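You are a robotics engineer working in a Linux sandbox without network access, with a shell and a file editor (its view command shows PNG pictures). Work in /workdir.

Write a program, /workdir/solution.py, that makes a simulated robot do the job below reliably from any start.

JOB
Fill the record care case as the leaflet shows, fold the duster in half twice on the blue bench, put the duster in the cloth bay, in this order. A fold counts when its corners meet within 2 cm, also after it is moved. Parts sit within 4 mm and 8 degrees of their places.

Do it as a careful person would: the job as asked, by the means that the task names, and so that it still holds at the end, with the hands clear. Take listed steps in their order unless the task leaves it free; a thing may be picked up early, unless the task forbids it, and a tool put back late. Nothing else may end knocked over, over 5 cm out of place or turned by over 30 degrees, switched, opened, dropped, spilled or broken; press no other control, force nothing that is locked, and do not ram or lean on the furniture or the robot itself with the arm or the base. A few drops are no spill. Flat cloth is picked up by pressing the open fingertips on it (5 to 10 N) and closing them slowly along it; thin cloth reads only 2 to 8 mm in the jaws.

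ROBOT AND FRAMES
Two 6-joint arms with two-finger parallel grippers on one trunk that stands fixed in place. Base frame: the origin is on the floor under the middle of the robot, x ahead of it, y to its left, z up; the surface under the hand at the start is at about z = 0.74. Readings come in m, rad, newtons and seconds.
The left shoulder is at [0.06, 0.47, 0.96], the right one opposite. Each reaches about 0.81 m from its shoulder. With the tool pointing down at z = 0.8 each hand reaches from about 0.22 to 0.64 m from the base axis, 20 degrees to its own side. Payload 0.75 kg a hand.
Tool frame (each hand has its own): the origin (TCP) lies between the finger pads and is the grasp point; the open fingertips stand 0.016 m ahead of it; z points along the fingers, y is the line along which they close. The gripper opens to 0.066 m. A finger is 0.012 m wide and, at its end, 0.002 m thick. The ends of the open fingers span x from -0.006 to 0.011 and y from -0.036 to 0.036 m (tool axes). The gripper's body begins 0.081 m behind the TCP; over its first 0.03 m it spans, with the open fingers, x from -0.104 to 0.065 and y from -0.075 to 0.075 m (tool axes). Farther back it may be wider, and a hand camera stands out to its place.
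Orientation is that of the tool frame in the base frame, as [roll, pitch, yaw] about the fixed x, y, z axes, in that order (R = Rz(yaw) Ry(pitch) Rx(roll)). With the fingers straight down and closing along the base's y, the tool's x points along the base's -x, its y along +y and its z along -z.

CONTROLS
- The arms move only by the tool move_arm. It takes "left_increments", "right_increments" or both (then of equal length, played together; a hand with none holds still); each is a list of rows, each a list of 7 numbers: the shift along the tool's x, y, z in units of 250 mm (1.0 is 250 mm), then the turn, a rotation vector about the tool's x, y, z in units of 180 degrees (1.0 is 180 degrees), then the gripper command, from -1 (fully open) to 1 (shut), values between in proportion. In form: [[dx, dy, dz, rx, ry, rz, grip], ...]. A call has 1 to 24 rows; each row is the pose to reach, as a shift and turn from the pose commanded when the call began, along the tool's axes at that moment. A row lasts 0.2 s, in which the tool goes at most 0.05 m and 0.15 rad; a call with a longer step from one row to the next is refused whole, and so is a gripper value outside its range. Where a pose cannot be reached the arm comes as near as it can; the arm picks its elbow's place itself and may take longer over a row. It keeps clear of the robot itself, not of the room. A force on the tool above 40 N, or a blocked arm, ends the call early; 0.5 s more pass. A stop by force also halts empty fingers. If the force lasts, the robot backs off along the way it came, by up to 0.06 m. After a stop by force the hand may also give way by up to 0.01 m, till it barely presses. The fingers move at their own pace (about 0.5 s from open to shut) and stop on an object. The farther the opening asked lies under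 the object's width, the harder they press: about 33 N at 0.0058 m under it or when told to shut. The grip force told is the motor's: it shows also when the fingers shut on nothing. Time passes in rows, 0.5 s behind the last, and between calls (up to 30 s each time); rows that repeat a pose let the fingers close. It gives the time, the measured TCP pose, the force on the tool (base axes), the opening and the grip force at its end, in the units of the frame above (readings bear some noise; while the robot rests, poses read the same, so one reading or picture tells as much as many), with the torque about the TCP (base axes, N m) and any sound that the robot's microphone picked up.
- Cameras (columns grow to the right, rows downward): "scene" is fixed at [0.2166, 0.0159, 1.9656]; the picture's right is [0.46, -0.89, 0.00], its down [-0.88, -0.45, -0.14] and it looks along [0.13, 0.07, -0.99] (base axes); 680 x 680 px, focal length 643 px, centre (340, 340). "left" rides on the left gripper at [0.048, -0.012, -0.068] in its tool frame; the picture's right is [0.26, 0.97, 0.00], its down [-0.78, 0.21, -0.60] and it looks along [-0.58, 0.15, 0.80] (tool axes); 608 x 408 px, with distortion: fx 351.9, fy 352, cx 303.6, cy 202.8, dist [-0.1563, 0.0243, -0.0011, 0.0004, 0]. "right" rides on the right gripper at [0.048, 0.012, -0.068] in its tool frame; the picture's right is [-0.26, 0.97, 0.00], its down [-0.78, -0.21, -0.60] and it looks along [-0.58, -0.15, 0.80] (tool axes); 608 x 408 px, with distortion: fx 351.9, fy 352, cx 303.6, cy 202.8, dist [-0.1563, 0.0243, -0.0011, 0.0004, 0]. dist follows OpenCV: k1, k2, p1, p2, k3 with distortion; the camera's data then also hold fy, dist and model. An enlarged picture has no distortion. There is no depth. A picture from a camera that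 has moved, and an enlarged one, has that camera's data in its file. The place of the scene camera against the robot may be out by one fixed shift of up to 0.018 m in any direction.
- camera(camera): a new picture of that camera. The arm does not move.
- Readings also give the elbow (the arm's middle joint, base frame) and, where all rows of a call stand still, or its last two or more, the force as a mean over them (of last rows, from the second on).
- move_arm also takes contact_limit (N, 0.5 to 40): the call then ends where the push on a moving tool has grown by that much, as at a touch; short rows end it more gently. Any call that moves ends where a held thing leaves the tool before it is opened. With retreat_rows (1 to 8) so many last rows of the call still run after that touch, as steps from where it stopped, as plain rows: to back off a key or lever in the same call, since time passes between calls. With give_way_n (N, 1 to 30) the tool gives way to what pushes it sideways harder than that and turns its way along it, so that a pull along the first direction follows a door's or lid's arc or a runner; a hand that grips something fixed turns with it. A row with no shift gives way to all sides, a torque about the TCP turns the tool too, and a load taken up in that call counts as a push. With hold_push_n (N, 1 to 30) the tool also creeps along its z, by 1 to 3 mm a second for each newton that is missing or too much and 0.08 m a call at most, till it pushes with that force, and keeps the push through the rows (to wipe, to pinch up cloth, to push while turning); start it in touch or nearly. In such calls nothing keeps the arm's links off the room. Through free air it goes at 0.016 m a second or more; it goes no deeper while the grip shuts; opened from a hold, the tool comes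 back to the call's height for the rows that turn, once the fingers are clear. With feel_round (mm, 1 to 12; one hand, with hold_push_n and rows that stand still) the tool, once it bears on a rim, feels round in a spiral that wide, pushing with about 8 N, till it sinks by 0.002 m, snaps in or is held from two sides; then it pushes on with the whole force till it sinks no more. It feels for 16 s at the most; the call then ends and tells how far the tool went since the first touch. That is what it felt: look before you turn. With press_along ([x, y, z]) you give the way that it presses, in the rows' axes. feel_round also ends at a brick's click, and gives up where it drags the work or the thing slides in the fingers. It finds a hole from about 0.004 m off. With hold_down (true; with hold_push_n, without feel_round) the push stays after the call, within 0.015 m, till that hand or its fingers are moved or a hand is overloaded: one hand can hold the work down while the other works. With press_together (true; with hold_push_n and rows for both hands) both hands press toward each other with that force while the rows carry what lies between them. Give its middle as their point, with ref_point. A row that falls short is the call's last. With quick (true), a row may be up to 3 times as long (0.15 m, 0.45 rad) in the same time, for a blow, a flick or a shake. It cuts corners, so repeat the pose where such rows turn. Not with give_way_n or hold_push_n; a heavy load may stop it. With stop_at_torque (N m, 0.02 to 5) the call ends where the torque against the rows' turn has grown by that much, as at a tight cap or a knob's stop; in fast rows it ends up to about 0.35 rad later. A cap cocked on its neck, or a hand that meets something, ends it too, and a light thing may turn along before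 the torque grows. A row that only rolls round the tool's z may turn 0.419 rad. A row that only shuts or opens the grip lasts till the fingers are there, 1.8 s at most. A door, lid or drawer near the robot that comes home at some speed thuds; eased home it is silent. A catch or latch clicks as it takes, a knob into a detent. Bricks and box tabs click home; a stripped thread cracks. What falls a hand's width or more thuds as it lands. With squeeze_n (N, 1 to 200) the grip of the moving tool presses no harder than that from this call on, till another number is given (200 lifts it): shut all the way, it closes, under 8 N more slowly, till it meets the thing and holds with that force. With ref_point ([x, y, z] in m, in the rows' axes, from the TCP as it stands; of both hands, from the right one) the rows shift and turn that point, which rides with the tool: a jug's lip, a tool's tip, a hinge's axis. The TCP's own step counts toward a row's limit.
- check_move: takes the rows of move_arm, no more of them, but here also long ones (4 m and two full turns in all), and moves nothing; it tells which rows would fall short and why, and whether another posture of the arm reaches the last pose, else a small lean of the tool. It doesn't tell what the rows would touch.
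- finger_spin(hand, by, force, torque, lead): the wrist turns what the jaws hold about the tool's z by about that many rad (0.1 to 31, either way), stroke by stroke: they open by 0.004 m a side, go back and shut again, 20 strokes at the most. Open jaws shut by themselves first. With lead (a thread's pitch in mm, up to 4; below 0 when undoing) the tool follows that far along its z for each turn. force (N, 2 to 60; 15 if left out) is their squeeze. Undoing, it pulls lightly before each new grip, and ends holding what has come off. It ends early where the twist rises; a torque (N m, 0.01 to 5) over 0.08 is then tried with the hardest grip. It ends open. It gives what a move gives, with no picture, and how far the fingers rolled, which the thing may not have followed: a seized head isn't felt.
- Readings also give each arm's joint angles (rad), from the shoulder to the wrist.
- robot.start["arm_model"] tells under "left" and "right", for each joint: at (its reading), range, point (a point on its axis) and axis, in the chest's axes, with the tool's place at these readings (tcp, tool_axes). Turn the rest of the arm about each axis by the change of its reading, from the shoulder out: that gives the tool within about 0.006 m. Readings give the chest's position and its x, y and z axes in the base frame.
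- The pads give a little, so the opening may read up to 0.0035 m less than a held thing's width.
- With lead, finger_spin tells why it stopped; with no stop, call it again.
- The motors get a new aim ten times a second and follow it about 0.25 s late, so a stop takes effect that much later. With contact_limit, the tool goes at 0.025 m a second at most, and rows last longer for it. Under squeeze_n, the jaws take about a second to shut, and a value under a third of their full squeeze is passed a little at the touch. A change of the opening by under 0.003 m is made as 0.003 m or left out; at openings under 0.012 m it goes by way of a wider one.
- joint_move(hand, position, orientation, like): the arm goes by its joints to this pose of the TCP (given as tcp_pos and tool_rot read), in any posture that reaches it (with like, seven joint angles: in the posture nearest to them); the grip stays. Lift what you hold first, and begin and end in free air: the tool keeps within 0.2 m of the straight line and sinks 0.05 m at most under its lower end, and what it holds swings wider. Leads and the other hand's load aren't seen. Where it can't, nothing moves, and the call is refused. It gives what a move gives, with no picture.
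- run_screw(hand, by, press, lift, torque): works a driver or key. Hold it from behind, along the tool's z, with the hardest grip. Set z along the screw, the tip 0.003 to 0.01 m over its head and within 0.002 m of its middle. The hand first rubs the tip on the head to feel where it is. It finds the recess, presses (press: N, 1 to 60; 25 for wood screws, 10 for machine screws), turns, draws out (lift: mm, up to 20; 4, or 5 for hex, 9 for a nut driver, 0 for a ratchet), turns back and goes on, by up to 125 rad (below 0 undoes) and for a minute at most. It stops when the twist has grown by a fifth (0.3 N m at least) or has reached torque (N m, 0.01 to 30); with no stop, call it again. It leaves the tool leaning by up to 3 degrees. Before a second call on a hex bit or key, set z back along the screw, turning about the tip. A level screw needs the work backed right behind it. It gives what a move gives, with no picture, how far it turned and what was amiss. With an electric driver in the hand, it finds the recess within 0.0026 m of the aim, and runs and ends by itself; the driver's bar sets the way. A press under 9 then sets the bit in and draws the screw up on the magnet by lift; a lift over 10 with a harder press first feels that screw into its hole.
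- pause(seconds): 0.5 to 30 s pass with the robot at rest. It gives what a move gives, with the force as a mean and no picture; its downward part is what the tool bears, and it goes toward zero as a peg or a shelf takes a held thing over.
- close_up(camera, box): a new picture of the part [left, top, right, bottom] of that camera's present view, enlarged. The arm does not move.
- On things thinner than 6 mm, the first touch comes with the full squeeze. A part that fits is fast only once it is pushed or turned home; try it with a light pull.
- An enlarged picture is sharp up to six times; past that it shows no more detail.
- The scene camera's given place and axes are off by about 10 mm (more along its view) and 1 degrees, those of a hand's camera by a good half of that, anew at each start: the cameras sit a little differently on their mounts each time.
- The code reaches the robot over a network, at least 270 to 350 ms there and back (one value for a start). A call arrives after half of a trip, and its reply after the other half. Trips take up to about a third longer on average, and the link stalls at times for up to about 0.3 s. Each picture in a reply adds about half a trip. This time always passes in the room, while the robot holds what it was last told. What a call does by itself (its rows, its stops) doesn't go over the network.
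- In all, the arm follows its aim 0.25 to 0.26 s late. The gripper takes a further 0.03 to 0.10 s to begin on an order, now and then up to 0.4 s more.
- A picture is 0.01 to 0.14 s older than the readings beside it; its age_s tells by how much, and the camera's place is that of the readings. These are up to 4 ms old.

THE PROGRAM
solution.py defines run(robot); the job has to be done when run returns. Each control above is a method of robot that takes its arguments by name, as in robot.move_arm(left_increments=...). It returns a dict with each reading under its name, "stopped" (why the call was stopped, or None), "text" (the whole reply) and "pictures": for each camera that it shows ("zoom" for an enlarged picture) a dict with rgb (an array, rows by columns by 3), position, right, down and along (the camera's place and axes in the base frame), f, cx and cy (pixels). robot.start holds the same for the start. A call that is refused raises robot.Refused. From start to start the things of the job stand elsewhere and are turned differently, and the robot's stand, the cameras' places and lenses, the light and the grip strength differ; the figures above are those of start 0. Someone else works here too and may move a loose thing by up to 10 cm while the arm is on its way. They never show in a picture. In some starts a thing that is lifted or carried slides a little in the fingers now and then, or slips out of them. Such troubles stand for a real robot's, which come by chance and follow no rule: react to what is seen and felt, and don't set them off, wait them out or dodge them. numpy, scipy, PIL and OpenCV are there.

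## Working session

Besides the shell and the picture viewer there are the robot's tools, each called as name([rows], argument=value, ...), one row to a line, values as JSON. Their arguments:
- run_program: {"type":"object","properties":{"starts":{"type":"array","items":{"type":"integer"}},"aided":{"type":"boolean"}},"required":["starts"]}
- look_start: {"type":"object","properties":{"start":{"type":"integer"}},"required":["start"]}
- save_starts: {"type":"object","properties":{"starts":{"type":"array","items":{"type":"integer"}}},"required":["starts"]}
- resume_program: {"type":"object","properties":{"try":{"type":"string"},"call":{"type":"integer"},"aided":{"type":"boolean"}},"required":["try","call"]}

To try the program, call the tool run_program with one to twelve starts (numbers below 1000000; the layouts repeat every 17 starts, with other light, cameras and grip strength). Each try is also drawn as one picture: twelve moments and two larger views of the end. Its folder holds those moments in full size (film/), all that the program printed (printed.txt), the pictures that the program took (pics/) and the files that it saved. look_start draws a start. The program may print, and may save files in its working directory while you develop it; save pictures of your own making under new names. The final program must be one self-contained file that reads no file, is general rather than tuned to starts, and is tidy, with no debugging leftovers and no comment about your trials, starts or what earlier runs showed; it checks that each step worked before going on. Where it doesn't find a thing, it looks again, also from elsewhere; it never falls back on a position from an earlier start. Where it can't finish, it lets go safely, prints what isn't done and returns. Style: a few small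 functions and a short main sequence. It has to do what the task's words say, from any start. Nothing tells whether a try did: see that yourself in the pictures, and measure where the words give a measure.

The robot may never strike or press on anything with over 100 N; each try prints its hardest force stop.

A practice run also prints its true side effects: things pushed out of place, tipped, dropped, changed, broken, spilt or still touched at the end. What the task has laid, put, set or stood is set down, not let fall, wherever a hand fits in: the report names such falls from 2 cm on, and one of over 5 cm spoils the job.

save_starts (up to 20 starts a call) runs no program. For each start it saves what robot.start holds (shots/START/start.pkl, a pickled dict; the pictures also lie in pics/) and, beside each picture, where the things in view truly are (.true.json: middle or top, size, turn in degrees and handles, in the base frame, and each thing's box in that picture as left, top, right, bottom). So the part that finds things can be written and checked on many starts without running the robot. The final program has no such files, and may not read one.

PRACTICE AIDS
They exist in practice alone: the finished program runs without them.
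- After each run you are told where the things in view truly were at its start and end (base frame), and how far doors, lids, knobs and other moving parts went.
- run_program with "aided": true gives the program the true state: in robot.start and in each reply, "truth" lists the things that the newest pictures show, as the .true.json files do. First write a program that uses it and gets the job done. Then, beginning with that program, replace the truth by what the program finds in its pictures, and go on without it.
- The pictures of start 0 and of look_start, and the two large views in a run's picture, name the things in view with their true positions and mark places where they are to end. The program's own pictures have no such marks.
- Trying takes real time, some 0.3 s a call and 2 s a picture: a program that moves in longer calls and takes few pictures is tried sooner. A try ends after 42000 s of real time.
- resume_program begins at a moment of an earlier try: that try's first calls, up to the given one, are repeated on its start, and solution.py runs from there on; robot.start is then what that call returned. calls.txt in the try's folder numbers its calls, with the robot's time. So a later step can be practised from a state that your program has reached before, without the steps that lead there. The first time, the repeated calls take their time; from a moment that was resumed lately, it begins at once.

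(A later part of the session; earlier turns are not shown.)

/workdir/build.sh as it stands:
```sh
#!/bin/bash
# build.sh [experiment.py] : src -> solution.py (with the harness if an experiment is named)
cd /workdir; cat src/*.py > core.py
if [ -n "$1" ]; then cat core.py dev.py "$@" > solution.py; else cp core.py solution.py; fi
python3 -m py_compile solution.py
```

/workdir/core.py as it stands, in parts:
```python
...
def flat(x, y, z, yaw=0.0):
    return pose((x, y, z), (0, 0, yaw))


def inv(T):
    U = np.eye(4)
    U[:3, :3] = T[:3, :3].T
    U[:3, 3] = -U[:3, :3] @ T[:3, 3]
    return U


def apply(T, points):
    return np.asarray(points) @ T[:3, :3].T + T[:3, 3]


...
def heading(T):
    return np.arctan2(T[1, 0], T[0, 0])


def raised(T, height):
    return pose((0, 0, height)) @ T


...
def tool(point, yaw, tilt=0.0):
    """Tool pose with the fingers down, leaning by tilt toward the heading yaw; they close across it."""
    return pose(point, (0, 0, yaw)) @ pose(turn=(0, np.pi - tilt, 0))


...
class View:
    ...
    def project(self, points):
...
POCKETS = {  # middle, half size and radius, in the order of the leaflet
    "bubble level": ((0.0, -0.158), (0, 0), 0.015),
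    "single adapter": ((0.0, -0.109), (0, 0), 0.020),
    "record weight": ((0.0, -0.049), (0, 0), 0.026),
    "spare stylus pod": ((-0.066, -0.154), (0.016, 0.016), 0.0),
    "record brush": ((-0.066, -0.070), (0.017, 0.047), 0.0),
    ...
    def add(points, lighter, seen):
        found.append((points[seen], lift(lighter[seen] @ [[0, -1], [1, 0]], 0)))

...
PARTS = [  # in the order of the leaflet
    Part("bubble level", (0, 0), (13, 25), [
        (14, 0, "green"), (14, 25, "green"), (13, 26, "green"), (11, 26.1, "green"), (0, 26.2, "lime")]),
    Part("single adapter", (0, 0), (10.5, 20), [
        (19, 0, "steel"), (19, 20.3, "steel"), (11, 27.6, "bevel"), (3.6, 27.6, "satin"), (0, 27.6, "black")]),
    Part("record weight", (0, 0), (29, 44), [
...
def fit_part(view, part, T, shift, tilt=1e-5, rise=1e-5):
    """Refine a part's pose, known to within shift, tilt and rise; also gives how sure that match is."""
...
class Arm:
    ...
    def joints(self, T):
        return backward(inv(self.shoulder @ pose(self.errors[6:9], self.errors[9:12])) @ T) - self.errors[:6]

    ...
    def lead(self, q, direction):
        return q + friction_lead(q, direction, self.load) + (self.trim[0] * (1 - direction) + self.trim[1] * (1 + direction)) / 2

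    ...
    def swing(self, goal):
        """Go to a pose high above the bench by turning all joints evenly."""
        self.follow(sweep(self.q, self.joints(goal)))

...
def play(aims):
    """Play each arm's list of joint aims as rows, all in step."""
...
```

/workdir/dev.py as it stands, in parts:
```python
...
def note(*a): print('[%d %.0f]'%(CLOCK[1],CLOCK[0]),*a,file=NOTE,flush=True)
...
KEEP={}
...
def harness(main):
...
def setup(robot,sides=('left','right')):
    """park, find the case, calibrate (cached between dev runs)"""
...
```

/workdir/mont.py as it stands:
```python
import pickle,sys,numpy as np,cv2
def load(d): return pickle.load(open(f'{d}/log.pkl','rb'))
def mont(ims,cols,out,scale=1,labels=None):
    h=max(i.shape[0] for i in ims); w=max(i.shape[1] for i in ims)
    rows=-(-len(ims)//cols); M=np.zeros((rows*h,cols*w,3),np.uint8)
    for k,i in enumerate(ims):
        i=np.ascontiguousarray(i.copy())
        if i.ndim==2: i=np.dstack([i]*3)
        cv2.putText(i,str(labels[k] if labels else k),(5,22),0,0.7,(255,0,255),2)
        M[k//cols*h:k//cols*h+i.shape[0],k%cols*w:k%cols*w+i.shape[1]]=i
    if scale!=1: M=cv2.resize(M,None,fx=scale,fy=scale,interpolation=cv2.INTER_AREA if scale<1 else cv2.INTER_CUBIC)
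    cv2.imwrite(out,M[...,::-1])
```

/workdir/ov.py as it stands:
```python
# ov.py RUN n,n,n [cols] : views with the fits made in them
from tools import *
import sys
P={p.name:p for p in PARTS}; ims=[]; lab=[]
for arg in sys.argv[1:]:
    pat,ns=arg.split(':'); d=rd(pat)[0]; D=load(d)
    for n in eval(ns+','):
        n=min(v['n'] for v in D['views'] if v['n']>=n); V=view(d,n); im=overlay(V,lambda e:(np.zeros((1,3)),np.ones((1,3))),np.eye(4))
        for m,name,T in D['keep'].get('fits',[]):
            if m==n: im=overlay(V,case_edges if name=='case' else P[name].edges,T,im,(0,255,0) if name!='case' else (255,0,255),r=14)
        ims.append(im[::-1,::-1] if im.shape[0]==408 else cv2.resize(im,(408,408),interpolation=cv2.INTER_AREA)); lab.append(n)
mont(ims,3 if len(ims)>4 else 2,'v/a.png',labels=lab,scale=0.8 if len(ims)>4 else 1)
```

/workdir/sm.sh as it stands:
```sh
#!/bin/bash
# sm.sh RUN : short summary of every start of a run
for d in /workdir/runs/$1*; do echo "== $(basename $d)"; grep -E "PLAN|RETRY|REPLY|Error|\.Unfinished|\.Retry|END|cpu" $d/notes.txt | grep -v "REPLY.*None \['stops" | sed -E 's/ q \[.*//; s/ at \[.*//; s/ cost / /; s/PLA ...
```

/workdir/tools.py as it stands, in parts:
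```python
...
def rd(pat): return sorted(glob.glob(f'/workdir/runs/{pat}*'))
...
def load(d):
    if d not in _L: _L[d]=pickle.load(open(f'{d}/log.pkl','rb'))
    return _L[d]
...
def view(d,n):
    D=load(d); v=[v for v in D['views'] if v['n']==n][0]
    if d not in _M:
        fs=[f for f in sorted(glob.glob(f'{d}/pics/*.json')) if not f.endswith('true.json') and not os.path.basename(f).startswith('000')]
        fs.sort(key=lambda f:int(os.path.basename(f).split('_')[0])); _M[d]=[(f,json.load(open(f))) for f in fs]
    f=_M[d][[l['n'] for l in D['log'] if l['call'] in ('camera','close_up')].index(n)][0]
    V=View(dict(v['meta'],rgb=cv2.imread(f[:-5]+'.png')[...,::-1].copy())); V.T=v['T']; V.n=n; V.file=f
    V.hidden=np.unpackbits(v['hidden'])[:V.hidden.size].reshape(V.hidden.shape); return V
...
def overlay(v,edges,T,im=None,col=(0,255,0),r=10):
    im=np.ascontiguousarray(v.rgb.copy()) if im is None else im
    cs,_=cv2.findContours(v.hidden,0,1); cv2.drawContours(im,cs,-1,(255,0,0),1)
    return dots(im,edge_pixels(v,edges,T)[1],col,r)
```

```bash
cd /workdir && for s in 25 0; do grep -m1 -A34 "PLAN sb insert" runs/032_start$s/notes.txt | awk '/jaws 0/{p=1} p' | sed -E 's/^\[([0-9]+) [0-9]+\]/\1/' | cut -c1-130 | awk '/SURVEY|Trace/{exit} {print}'; echo; done; python3 ov.py 032_start25:200,206,212 032_start0:278,286,296
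```

```text
197   jaws 0 16.8
200  held [-1.3 -3.4 -8.1] tilt 4.6 m 1.13 open 0.0168 TRUE-ERR [-1.0, 0.5, -8.3] prior [1.5, 0.5, -0.1]
200  case [0. 0. 0.] tilt 0.0 share 0.96
201   move [0.8 0.7 3.1] z 65.2 F [ 0.4  0.3 -0.2]
202   move [-0.1  0.6 -0.7] z 61.4 F [ 0.5  0.5 -1.5]
203   move [ 0.1 -0.2 -0.4] z 61.8 F [-4.7 -1.2 -2.4]
204  held [ 6.   9.3 -9. ] tilt 8.5 m 1.18 open 0.0168 TRUE-ERR [5.9, -4.0, -18.6] prior [-0.7, 0.4, -9.3]
204  case [0. 0. 0.] tilt 0.0 share 0.96
205   move [-0.3  0.4  0. ] z 68.8 F [-1.3  0.1 -0.3]
206   move [0.2 0.  0.1] z 68.9 F [-3.5 -1.7 -1.1]
207   move [-0.4 -0.2 -0.6] z 60.2 F [-4.7 -1.4 -1.8]
208   move [-0.  -0.2 -0.3] z 53.0 F [-1.  -0.2 -2. ]
210   jaws 24.0 23.8
211   move [ 0.1  0.4 -0.1] z 88.2 F [-0.1  0.2 -2.3]

272   jaws 0 16.5
274  held [0.2 0.6 0.5] tilt 0.8 m 1.47 open 0.0165 TRUE-ERR [0.1, -0.8, -0.0] prior [-0.1, -0.6, -0.5]
274  case [0. 0. 0.] tilt 0.0 share 0.87
275   move [1.1 0.9 0.6] z 54.5 F [ 7.6  2.4 -2.4]
276   move [-0.1 -1.1  0.3] z 54.2 F [ 0.1  0.3 -2. ]
277   move [0.3 0.  0.6] z 54.5 F [ 3.9  1.4 -0.8]
278  held [-0.1 -0.1  0.5] tilt 0.3 m 1.31 open 0.0165 TRUE-ERR [0.4, -0.0, 0.4] prior [0.7, -0.2, -0.2]
278  case [0. 0. 0.] tilt 0.0 share 0.87
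279   move [ 0.8  0.2 -1.8] z 48.5 F [ 8.   3.  -3.6]
280   move [-3.7 -1.3  1. ] z 51.4 F [-4.6 -1.7 -1.8]
281   move [1.2 0.5 1.9] z 52.3 F [-0.4 -0.6 -0.9]
282   move [-3.5 -1.  -1.8] z 48.5 F [-3.8 -0.6 -4. ]
283   move [2.2 0.3 2.1] z 52.5 F [ 7.7  2.7 -0.8]
284   move [-1.6 -1.1  5.4] z 47.7 F [-4.7 -2.4  5.8]
285   move [1.8 0.6 0.8] z 53.5 F [ 3.5  0.7 -1.2]
286  held [ 0.4  1.8 -6.9] tilt 7.4 m 1.16 open 0.0164 TRUE-ERR [3.5, -2.5, -6.7] prior [-0.2, -0.1, 0.4]
286  case [0. 0. 0.] tilt 0.0 share 0.87
287   move [-1.7 -0.3 -1.3] z 55.8 F [ 4.5  2.1 -0.8]
288   move [0.9 0.5 0.7] z 57.8 F [ 8.1  1.9 -1.1]
289   move [-0.9  0.4 -0.6] z 56.5 F [-0.1  0.1 -0.9]
290   move [ 0.4 -1.1 -0.5] z 56.6 F [ 4.1  0.3 -0.9]
291   move [1.5 0.2 0.5] z 57.6 F [ 4.3  1.7 -0.8]
292   move [-1.7 -0.7 -0.4] z 48.7 F [-4.1 -1.4 -0.3]
293   move [1.6 0.4 7.2] z 48.8 F [ 0.4 -0.7  7.4]
295   jaws 24.0 24.3
296   move [-1.1  0.3  0.8] z 84.5 F [1.8 1.3 1. ]
```

View /workdir/v/a.png

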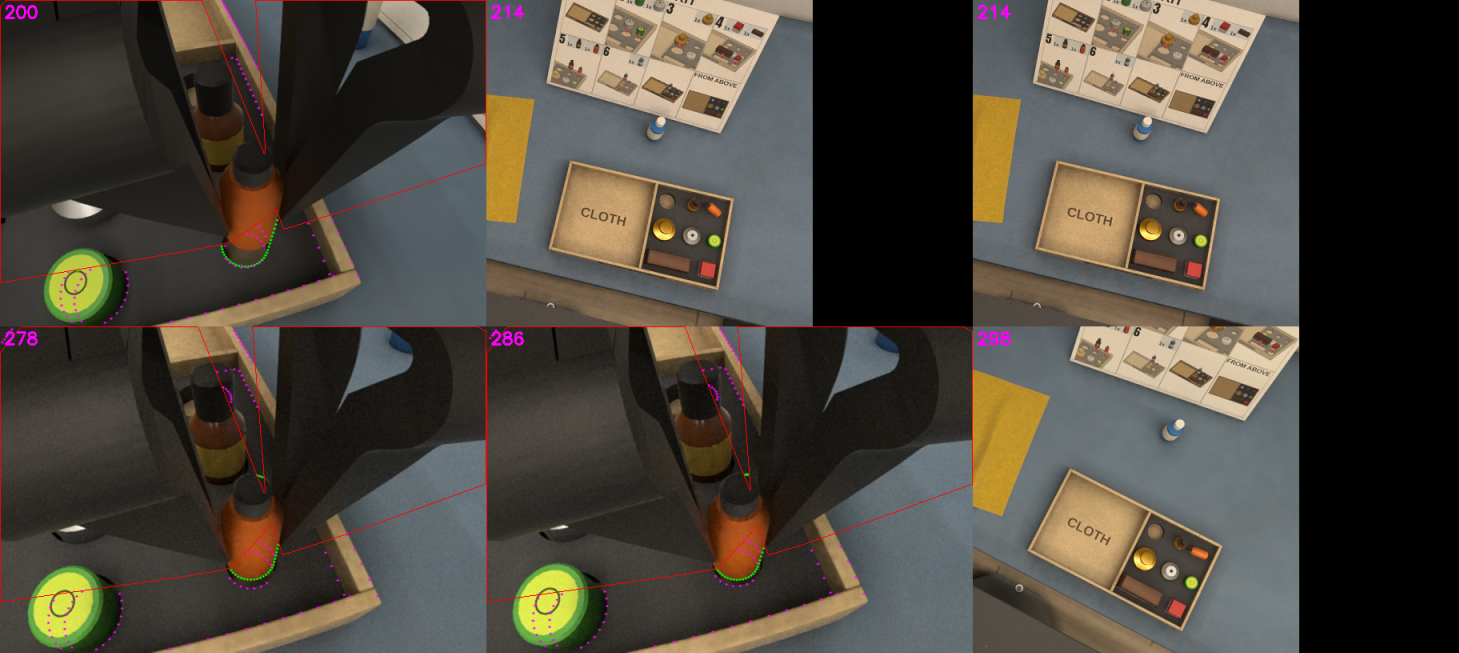

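```bash
cd /workdir && cat > e16.py <<'E'
def main(robot):
    S,L,R=setup(robot,('right',)); out=KEEP['out']={}
    for name,yaw,tilt in (('stylus brush',0.5,0),('record brush',1.57,0),('wash bottle',0.7,0.42)):
        p=apply(S.case,(*POCKETS[name][0],0.12)); T=tool(p,yaw,tilt); R.swing(raised(T,0.03)); w=R.joints(T); down=(w-R.joints(raised(T,0.012)))
        note(name,'q',w.round(2),'down',(down*1000).round(1)); rad=flat(0,0,0,-w[0])[:3,:3]
        for tag,extra,n,fin in (('plain6',0,6,2),('bias6',1,6,2),('bias12',1,12,2),('bias6f0',1,6,0),('bias3',1,3,1)):
            d=np.where(np.abs(down)>0.008,down,np.where(down<0,-1,1)*0.008) if extra else down; s=np.clip(d/0.002,-1,1); E=[];Q=[]
            for k in range(10):
                aims=[R.lead(w-d,-s)]*3+[R.lead(w-d,s)]+[R.lead(w-d*(1-(i+1)/n),s) for i in range(n)]+[R.lead(w,s)]*fin
                play({R:aims}); E.append(rad@(R.T-T)[:3,3]*1000); Q.append((R.q-w)*1000)
            note(' ',tag,'mean',np.mean(E,0).round(1),'sd',np.std(E,0).round(2),'qmean',np.mean(Q,0).round(1),'qsd',np.std(Q,0).round(1))
        E=[]
        for k in range(16):
            play({R:[R.lead(w,0)]*4}); E.append(rad@(R.T-T)[:3,3]*1000)
        note('  rest',np.round(E,1)[:,0],np.round(E,1)[-1])
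run=harness(main)
E
./build.sh e16.py
```

```text
(no output)
```

run_program(starts=[0,7])

```text
start 0: the program ran to its end; ended at 575 s after 205 calls; force stops 0; side effects: none; picture: runs/033_start0/film.png
truly, at the start (base frame, m): wash bottle middle [0.678, -0.133, 0.788], turned -106.0 degrees; stylus fluid bottle middle [0.601, -0.178, 0.771], turned -86.0 degrees; stylus brush middle [0.559, -0.227, 0.761], turned -109.0 degrees; record weight middle [0.553, -0.098, 0.762], turned -86.0 degrees; single adapter middle [0.544, -0.159, 0.754], turned -90.0 degrees; bubble level middle [0.65, -0.189, 0.753], turned -57.0 degrees; record brush middle [0.554, 0.023, 0.755], turned -112.0 degrees; spare stylus pod middle [0.63, -0.328, 0.756], turned -48.0 degrees; duster middle [0.47, 0.271, 0.742], its own corners [[0.301, 0.39, 0.741], [0.341, 0.115, 0.741], [0.637, 0.146, 0.741], [0.594, 0.438, 0.741]], 98% lying open; blue bench top [0.625, 0.1, 0.74], turned -90.0 degrees; cloth bay top [0.4, -0.071, 0.746], turned -90.0 degrees; record care case middle [0.4, -0.155, 0.755], turned -90.0 degrees
truly, at the end (base frame, m): wash bottle middle [0.678, -0.133, 0.788], turned -106.0 degrees; stylus fluid bottle middle [0.601, -0.178, 0.771], turned -86.0 degrees; stylus brush middle [0.559, -0.227, 0.761], turned -109.0 degrees; record weight middle [0.553, -0.098, 0.762], turned -86.0 degrees; single adapter middle [0.544, -0.159, 0.754], turned -90.0 degrees; bubble level middle [0.65, -0.189, 0.753], turned -57.0 degrees; record brush middle [0.554, 0.023, 0.755], turned -112.0 degrees; spare stylus pod middle [0.63, -0.328, 0.756], turned -48.0 degrees; duster middle [0.47, 0.271, 0.742], its own corners [[0.301, 0.39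, 0.741], [0.341, 0.115, 0.741], [0.637, 0.146, 0.741], [0.594, 0.438, 0.741]], 98% lying open; blue bench top [0.625, 0.1, 0.74], turned -90.0 degrees; cloth bay top [0.4, -0.071, 0.746], turned -90.0 degrees; record care case middle [0.4, -0.155, 0.755], turned -90.0 degrees; leaflet middle [0.856, -0.052, 0.873], turned -82.0 degrees

start 7: the program ran to its end; ended at 581 s after 205 calls; force stops 0; side effects: none; picture: runs/033_start7/film.png
truly, at the start (base frame, m): wash bottle middle [0.683, -0.301, 0.788], turned -70.0 degrees; stylus fluid bottle middle [0.623, -0.301, 0.771], turned -59.0 degrees; stylus brush middle [0.65, -0.492, 0.761], turned -99.0 degrees; record weight middle [0.635, -0.212, 0.762], turned -78.0 degrees; single adapter middle [0.541, -0.311, 0.754], turned -95.0 degrees; bubble level middle [0.613, -0.451, 0.753], turned -89.0 degrees; record brush middle [0.543, -0.22, 0.755], turned -88.0 degrees; spare stylus pod middle [0.684, -0.413, 0.756], turned -61.0 degrees; duster middle [0.47, 0.071, 0.742], its own corners [[0.301, 0.19, 0.741], [0.341, -0.085, 0.741], [0.637, -0.054, 0.741], [0.594, 0.238, 0.741]], 98% lying open; blue bench top [0.625, -0.1, 0.74], turned -90.0 degrees; cloth bay top [0.4, -0.271, 0.746], turned -90.0 degrees; record care case middle [0.4, -0.355, 0.755], turned -90.0 degrees
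truly, at the end (base frame, m): wash bottle middle [0.683, -0.301, 0.788], turned -70.0 degrees; stylus fluid bottle middle [0.623, -0.301, 0.771], turned -59.0 degrees; stylus brush middle [0.65, -0.492, 0.761], turned -99.0 degrees; record weight middle [0.635, -0.212, 0.762], turned -78.0 degrees; single adapter middle [0.541, -0.311, 0.754], turned -95.0 degrees; bubble level middle [0.613, -0.451, 0.753], turned -89.0 degrees; record brush middle [0.543, -0.22, 0.755], turned -88.0 degrees; spare stylus pod middle [0.684, -0.413, 0.756], turned -61.0 degrees; duster middle [0.47, 0.071, 0.742], its own corners [[0.301, 0.19, 0.741], [0.341, -0.085, 0.741], [0.637, -0.054, 0.741], [0.594, 0.238, 0.741]], 98% lying open; blue bench top [0.625, -0.1, 0.74], turned -90.0 degrees; cloth bay top [0.4, -0.271, 0.746], turned -90.0 degrees; record care case middle [0.4, -0.355, 0.755], turned -90.0 degrees; leaflet middle [0.857, -0.338, 0.873], turned -97.0 degrees
```

```bash
cd /workdir && N=$(ls -d runs/* | tail -1 | cut -c6-8); cat runs/${N}*/notes.txt | sed -E 's/^\[[0-9]+ [0-9]+\]//; s/ +/ /g' | grep -v "^ right\|case" | cut -c1-200
```

```text
 stylus brush q [ 0.35 0.43 1.66 0.06 1.08 -0.24] down [ 0. 18.9 13.8 0. -32.8 -0. ]
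 plain6 mean [-0.5 0.1 -0.8] sd [0.36 0.42 0.67] qmean [ 0.6 1.6 0.2 -0.7 1.5 -1. ] qsd [0.8 2.2 2.4 1.1 3.2 2.2]
 bias6 mean [-0.7 0. -0.9] sd [0.65 0.47 0.61] qmean [ 0.8 1.5 0.8 -1.8 1.1 1.5] qsd [1.2 1.8 2.7 1.7 4.4 1.9]
 bias12 mean [-0.3 0.4 -0.6] sd [0.39 0.57 0.29] qmean [ 1.2 -0.4 2.8 -0.8 -3.3 -1.3] qsd [1.4 1.3 2.3 2.8 3.1 3.9]
 bias6f0 mean [-0.3 -0. -0.6] sd [0.55 0.35 0.56] qmean [ 0.6 -0.2 2.5 -1.5 -3. 0.5] qsd [1.2 2.6 4. 1.9 4.7 2. ]
 bias3 mean [ 0.1 -0.1 -0.5] sd [0.57 0.44 0.51] qmean [ 0.1 1.1 -0.1 -0.9 -0.9 1.9] qsd [1.6 1.7 3.1 2. 3.5 3. ]
 rest [-2.2 -1.9 -1.7 -1.6 -1.5 -1.4 -1.2 -1. -0.9 -0.8 -0.8 -0.7 -0.7 -0.7 -0.6 -0.6] [-0.6 -0.6 1. ]
 record brush q [ 0.69 0.24 1.97 0.06 0.96 -0.96] down [ -0.1 23.2 14. -0.1 -37.1 0.1]
 plain6 mean [-0.4 0. -1.1] sd [0.25 0.65 0.52] qmean [ 0.6 2.9 0.3 -1.3 -0.2 0.4] qsd [1.9 1.8 2.1 1.4 2.8 3.4]
 bias6 mean [-0.6 -0.4 -1.3] sd [0.36 0.55 0.46] qmean [-0.8 2.1 2. -0.4 -1.9 -0.6] qsd [1.4 2.1 2.6 3.2 2.9 4.2]
 bias12 mean [-0.8 -0.4 -1.3] sd [0.44 0.27 0.49] qmean [-0.4 2.4 1.8 -1.6 -0.8 2.9] qsd [1. 1.9 2. 2.4 3.8 2.8]
 bias6f0 mean [-0.7 -0.4 -1.3] sd [0.44 0.34 0.63] qmean [-1. 2.2 1.8 0. -0.9 -1.1] qsd [1.1 2.5 2.3 3.3 3.2 3.2]
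 bias3 mean [-0.2 -0.3 -1.2] sd [0.43 0.58 0.56] qmean [-1.1 2.1 1.7 0.3 -3.1 -1.9] qsd [2. 1.3 1.7 3.9 1.5 4.3]
 rest [-0.1 0.1 -0. -0. 0. 0. 0. 0.2 -0.2 -0.2 -0.2 -0.2 -0.2 -0.1 -0. 0. ] [0. 0.9 0. ]
 wash bottle q [ 0.53 0.38 1.82 0.19 0.56 -0.36] down [ -0. 22.4 11.4 6.6 -33.6 -7.8]
 plain6 mean [-0.5 0.6 -1.4] sd [0.47 0.35 0.35] qmean [ 0.9 1.9 1.8 1.8 -1.8 -4.3] qsd [0.8 1.7 3.3 4.4 3.8 5.3]
 bias6 mean [-0.8 -0. -1.3] sd [0.64 0.36 0.66] qmean [ 0.4 1.6 1.4 -2. 0.3 -2.3] qsd [1.1 1. 2. 3.5 2.7 3.5]
 bias12 mean [-1. -0.2 -1.6] sd [0.33 0.47 0.51] qmean [-0.2 1.5 2.7 -0.5 -0.5 -2.9] qsd [1.3 1.2 1.3 2.5 3.3 3.1]
 bias6f0 mean [-0.7 -0.2 -1.4] sd [0.82 0.45 0.96] qmean [-0.5 2.2 0.6 0.5 1.3 -4.7] qsd [1.3 2. 3.5 4. 3.8 4.2]
 bias3 mean [-0.4 -0.3 -1.6] sd [0.37 0.57 0.43] qmean [-0.8 3. 0.3 0.7 0.2 -5.1] qsd [1.3 1.9 2.7 3.2 3.5 3.3]
 rest [-0.3 -0.2 -0. 0.1 0.4 0.5 0.5 0.6 0.7 0.7 0.9 0.9 0.8 0.8 0.8 0.8] [ 0.8 -0.7 0.3]
 cpu 2.436189462
 stylus brush q [-0.09 0.36 1.78 -0.02 1.03 -0.63] down [ -0. 20.5 13.7 -0. -34.2 0. ]
 plain6 mean [-0.2 0.1 -0.5] sd [0.33 0.25 0.44] qmean [ 0.7 1.2 -0.1 -1.2 0.7 -0.8] qsd [0.6 1.1 2.4 1.4 3.5 1.6]
 bias6 mean [-0.6 -0.5 -0.5] sd [0.49 0.3 0.52] qmean [-1.1 -0.5 3. -0.4 -2.2 -1. ] qsd [1.1 1.5 2.3 1.6 2.6 1.8]
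 bias12 mean [-0.4 -0.4 -0.5] sd [0.39 0.52 0.44] qmean [-1.2 1.2 -0.1 0.5 1.6 0. ] qsd [1.3 1.6 1.7 2.1 2.4 3.2]
 bias6f0 mean [-0.1 -0.5 -0.3] sd [0.33 0.42 0.58] qmean [-1.3 0.6 0.2 -0.2 -0.4 -3. ] qsd [1.3 1.6 2.3 1.4 3.1 2.5]
 bias3 mean [-0.2 -0.5 -0.4] sd [0.68 0.41 0.53] qmean [-1.4 0.2 1.3 0.5 -1.3 -2.9] qsd [1.3 2.2 3.5 1.6 3. 1.4]
 rest [-1.4 -1.2 -1.2 -1.1 -1.1 -1. -0.9 -0.9 -0.9 -0.9 -0.9 -0.8 -0.8 -0.7 -0.7 -0.7] [-0.7 -0.3 0.8]
 record brush q [ 0.17 0.01 2.3 -0.02 0.87 -1.45] down [ -0. 29.6 15.9 -0. -45.4 0. ]
 plain6 mean [-0.4 0.3 -1. ] sd [0.24 0.3 0.5 ] qmean [ 1.7 2.3 1.8 -0.9 -2.5 0.4] qsd [1.3 2.1 1.2 1.2 2.4 2.2]
 bias6 mean [-0.5 -0.4 -0.8] sd [0.42 0.36 0.42] qmean [-2.6 1.9 1.2 2.3 -0.7 -1.4] qsd [2.3 1.7 1.7 3.1 3.6 4.8]
 bias12 mean [-0.2 -0.6 -1. ] sd [0.25 0.28 0.42] qmean [-2.4 3.8 -0.5 0.9 -0.2 -0.4] qsd [1.5 2.5 2.3 2.6 3.9 4.2]
 bias6f0 mean [ 0.1 -0.5 -0.7] sd [0.42 0.52 0.35] qmean [-2.4 2.4 0.2 1.5 -2.2 0.1] qsd [1.7 2.7 2.8 3.7 2.8 5. ]
 bias3 mean [-0.5 -0.3 -0.6] sd [0.39 0.4 0.84] qmean [-1.5 1.1 1.5 0.7 -0.8 -1.1] qsd [0.9 2.8 2.2 3.1 4.5 2.6]
 rest [-1.9 -1.5 -1. -0.8 -0.6 -0.3 -0.2 -0.1 0. 0.1 0.1 0.2 0.1 0.2 0.1 0.1] [ 0.1 -0.5 0.1]
 wash bottle q [ 0.06 0.22 2.07 0.46 0.59 -1.06] down [ -0. 26.4 12. 26.4 -34.3 -31.5]
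 plain6 mean [-0.5 -0.7 -0.5] sd [0.42 0.33 0.38] qmean [-0.9 0.6 0.2 -4.6 1.5 4.3] qsd [0.8 1.6 3.2 6.4 3.9 7.2]
 bias6 mean [-0.6 -0.5 -0.8] sd [0.48 0.45 0.38] qmean [-0.8 1. 0.8 -2.1 1. -0.3] qsd [2. 2.2 2.6 5. 4.3 5.8]
 bias12 mean [-0.4 -0.8 -1. ] sd [0.25 0.71 0.48] qmean [-2.2 2. 0.7 0.5 0.4 -3.1] qsd [1.9 0.9 1.8 3.9 3.2 4.4]
 bias6f0 mean [-0.4 -0.5 -0.5] sd [0.37 0.51 0.47] qmean [-1. 0.8 -0.2 -2.3 2.2 -0.6] qsd [1.9 1.4 2.3 4.6 2.4 5.2]
 bias3 mean [-0.2 -0.5 -0.4] sd [0.46 0.36 0.72] qmean [-1.3 1.2 -0.7 -1.2 2. -1.1] qsd [1.2 2.2 2.2 3.1 3.4 3.6]
 rest [-0.2 -0. 0.1 0.3 0.4 0.5 0.5 0.6 0.6 0.7 0.7 0.8 0.8 0.7 0.7 0.8] [ 0.8 -0.5 1.1]
 cpu 2.419472659
```

```bash
cd /workdir && ./build.sh && cat > t15.py <<'E'
from tools import *
import collections,sys
P={p.name:p for p in PARTS}; rng=np.random.default_rng(0); res=collections.defaultdict(list); ims=[]
def uncover(view,T,opening,part,held):
    pts=apply(held,part.mesh).reshape(-1,3); pts=pts[np.abs(pts[:,1])<opening/2+0.002]
    hull=cv2.convexHull(np.clip(view.project(apply(T,pts)),-3000,3000).astype(np.int32))
    cv2.fillConvexPoly(view.hidden,hull,0); cv2.polylines(view.hidden,[hull],True,0,13)
for d in rd(sys.argv[1]):
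    D=load(d); seen=set(); fits={(n,name):T for n,name,T in D['keep']['fits']}
    for n,name,c,t,TT in D['keep']['truth']:
        op=[l for l in D['log'] if l['n']==n][0]['r']; op=[l for l in D['log'] if l['n']<=n and 'right_opening' in l['r']][-1]['r']; p=P[name]
        side='left' if TT[1,3]>0.1 else 'right'; op=op[side+'_opening']
        if n in seen or (n,name) not in fits or op>p.width+0.002 or t['tilt']>1 or len(res[name,0])>14: continue
        seen.add(n); F=fits[n,name]; u=np.cross(TT[:3,1],(0,0,1)); Rz=flat(0,0,0,-np.arctan2(u[1],u[0]))
        for var in range(3):
            V=view(d,n); T0=flat(*(c-p.middle+rng.normal(0,0.0005,3)),heading(F))
            if var: uncover(V,TT,op,p,inv(TT)@T0)
            T,m=fit_part(V,p,T0,0.002,tilt=0.04,rise=0.002) if var<2 else fit_part(V,p,T0,0.002,tilt=0.008,rise=0.0005)
            res[name,var].append([*(apply(Rz,apply(T,p.middle)-c)*1000),*(apply(Rz,T[:3,3]-c+p.middle)[:2]*1000),np.degrees(np.arccos(T[2,2])),m])
            if var==1 and len(res[name,1])==2: ims.append(overlay(V,p.edges,T)[::-1,::-1][60:,150:500])
for k,v in sorted(res.items()):
    v=np.array(v); print('%-20s'%k[0],k[1],len(v),'mid',v[:,:3].mean(0).round(1),v[:,:3].std(0).round(1),'foot',v[:,3:5].mean(0).round(1),v[:,3:5].std(0).round(1),'tilt %.1f m %.2f min %.2f'%(v[:,5].mean(),v[:,6].mean(),v[:,6].min()))
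mont(ims,4,'v/a.png')
E
python3 t15.py 032
```

```text
bubble level         0 9 mid [0.8 0.2 0.2] [0.5 0.5 0.4] foot [1.1 0.1] [0.8 0.5] tilt 2.1 m 1.12 min 0.94
bubble level         1 9 mid [0.7 0.2 0.3] [0.5 0.5 0.4] foot [1.1 0.2] [0.8 0.5] tilt 1.5 m 1.10 min 0.80
bubble level         2 9 mid [1.  0.2 0.1] [0.6 0.5 0.3] foot [1.  0.2] [0.6 0.5] tilt 0.2 m 1.18 min 1.12
record brush         0 9 mid [0.2 0.1 0.8] [0.6 0.3 0.5] foot [0.2 0.1] [0.6 0.3] tilt 0.5 m 1.22 min 0.94
record brush         1 9 mid [0.1 0.1 0.9] [0.5 0.3 0.5] foot [0.  0.1] [0.5 0.3] tilt 0.5 m 1.12 min 0.81
record brush         2 9 mid [0.4 0.  0.5] [0.4 0.3 0.5] foot [0.5 0. ] [0.5 0.3] tilt 0.1 m 1.10 min 0.81
record weight        0 8 mid [0.5 0.2 0. ] [0.4 0.5 0.5] foot [0.5 0.2] [0.4 0.6] tilt 0.4 m 1.03 min 0.97
record weight        1 8 mid [ 0.6  0.2 -0.1] [0.4 0.5 0.5] foot [0.6 0.2] [0.4 0.6] tilt 0.4 m 0.99 min 0.95
record weight        2 8 mid [ 0.5  0.2 -0. ] [0.4 0.5 0.4] foot [0.5 0.2] [0.4 0.5] tilt 0.3 m 0.99 min 0.94
single adapter       0 8 mid [0.4 0.  0.7] [0.3 0.3 0.4] foot [0.4 0.1] [0.3 0.4] tilt 0.3 m 1.12 min 1.02
single adapter       1 8 mid [0.4 0.  0.7] [0.3 0.3 0.4] foot [0.4 0. ] [0.3 0.4] tilt 0.4 m 1.08 min 0.98
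single adapter       2 8 mid [0.4 0.  0.6] [0.3 0.3 0.4] foot [0.4 0. ] [0.3 0.4] tilt 0.2 m 1.07 min 0.98
spare stylus pod     0 4 mid [ 1.  -0.  -0.1] [0.4 0.4 0.3] foot [0.2 0.1] [0.3 0.4] tilt 2.7 m 1.32 min 1.12
spare stylus pod     1 4 mid [ 0.9  0.  -0.1] [0.3 0.4 0.4] foot [ 0.2 -0.1] [0.3 0.3] tilt 2.6 m 1.21 min 1.02
spare stylus pod     2 4 mid [0.4 0.1 0.2] [0.3 0.4 0.2] foot [0.5 0.1] [0.3 0.4] tilt 0.3 m 1.23 min 1.03
stylus brush         0 8 mid [ 0.4 -0.4  0.3] [0.5 0.3 0.5] foot [ 0.6 -0.4] [0.4 0.4] tilt 0.6 m 1.15 min 0.27
stylus brush         1 8 mid [ 0.5 -0.4  0.3] [0.4 0.4 0.4] foot [ 0.4 -0.4] [0.5 0.4] tilt 0.5 m 1.40 min 1.20
stylus brush         2 8 mid [ 0.6 -0.4  0.3] [0.4 0.4 0.4] foot [ 0.4 -0.4] [0.5 0.4] tilt 0.4 m 1.40 min 1.21
stylus fluid bottle  0 9 mid [0.5 0.1 0.5] [0.4 0.3 0.5] foot [0.5 0.1] [0.4 0.3] tilt 0.5 m 1.19 min 1.14
stylus fluid bottle  1 9 mid [0.4 0.1 0.5] [0.4 0.3 0.5] foot [0.5 0. ] [0.4 0.3] tilt 0.5 m 1.14 min 1.07
stylus fluid bottle  2 9 mid [0.5 0.1 0.5] [0.4 0.3 0.5] foot [0.5 0.1] [0.4 0.3] tilt 0.3 m 1.13 min 1.11
wash bottle          0 15 mid [ 1.3 -0.6  0.3] [0.4 0.4 0.3] foot [ 1.1 -0.6] [0.5 0.5] tilt 0.4 m 1.33 min 0.62
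wash bottle          1 15 mid [ 1.4 -0.6 -0. ] [0.3 0.4 0.4] foot [ 1.2 -0.7] [0.3 0.5] tilt 0.3 m 1.23 min 0.70
wash bottle          2 15 mid [ 1.4 -0.6 -0. ] [0.3 0.4 0.3] foot [ 1.2 -0.7] [0.2 0.4] tilt 0.2 m 1.22 min 0.70
```

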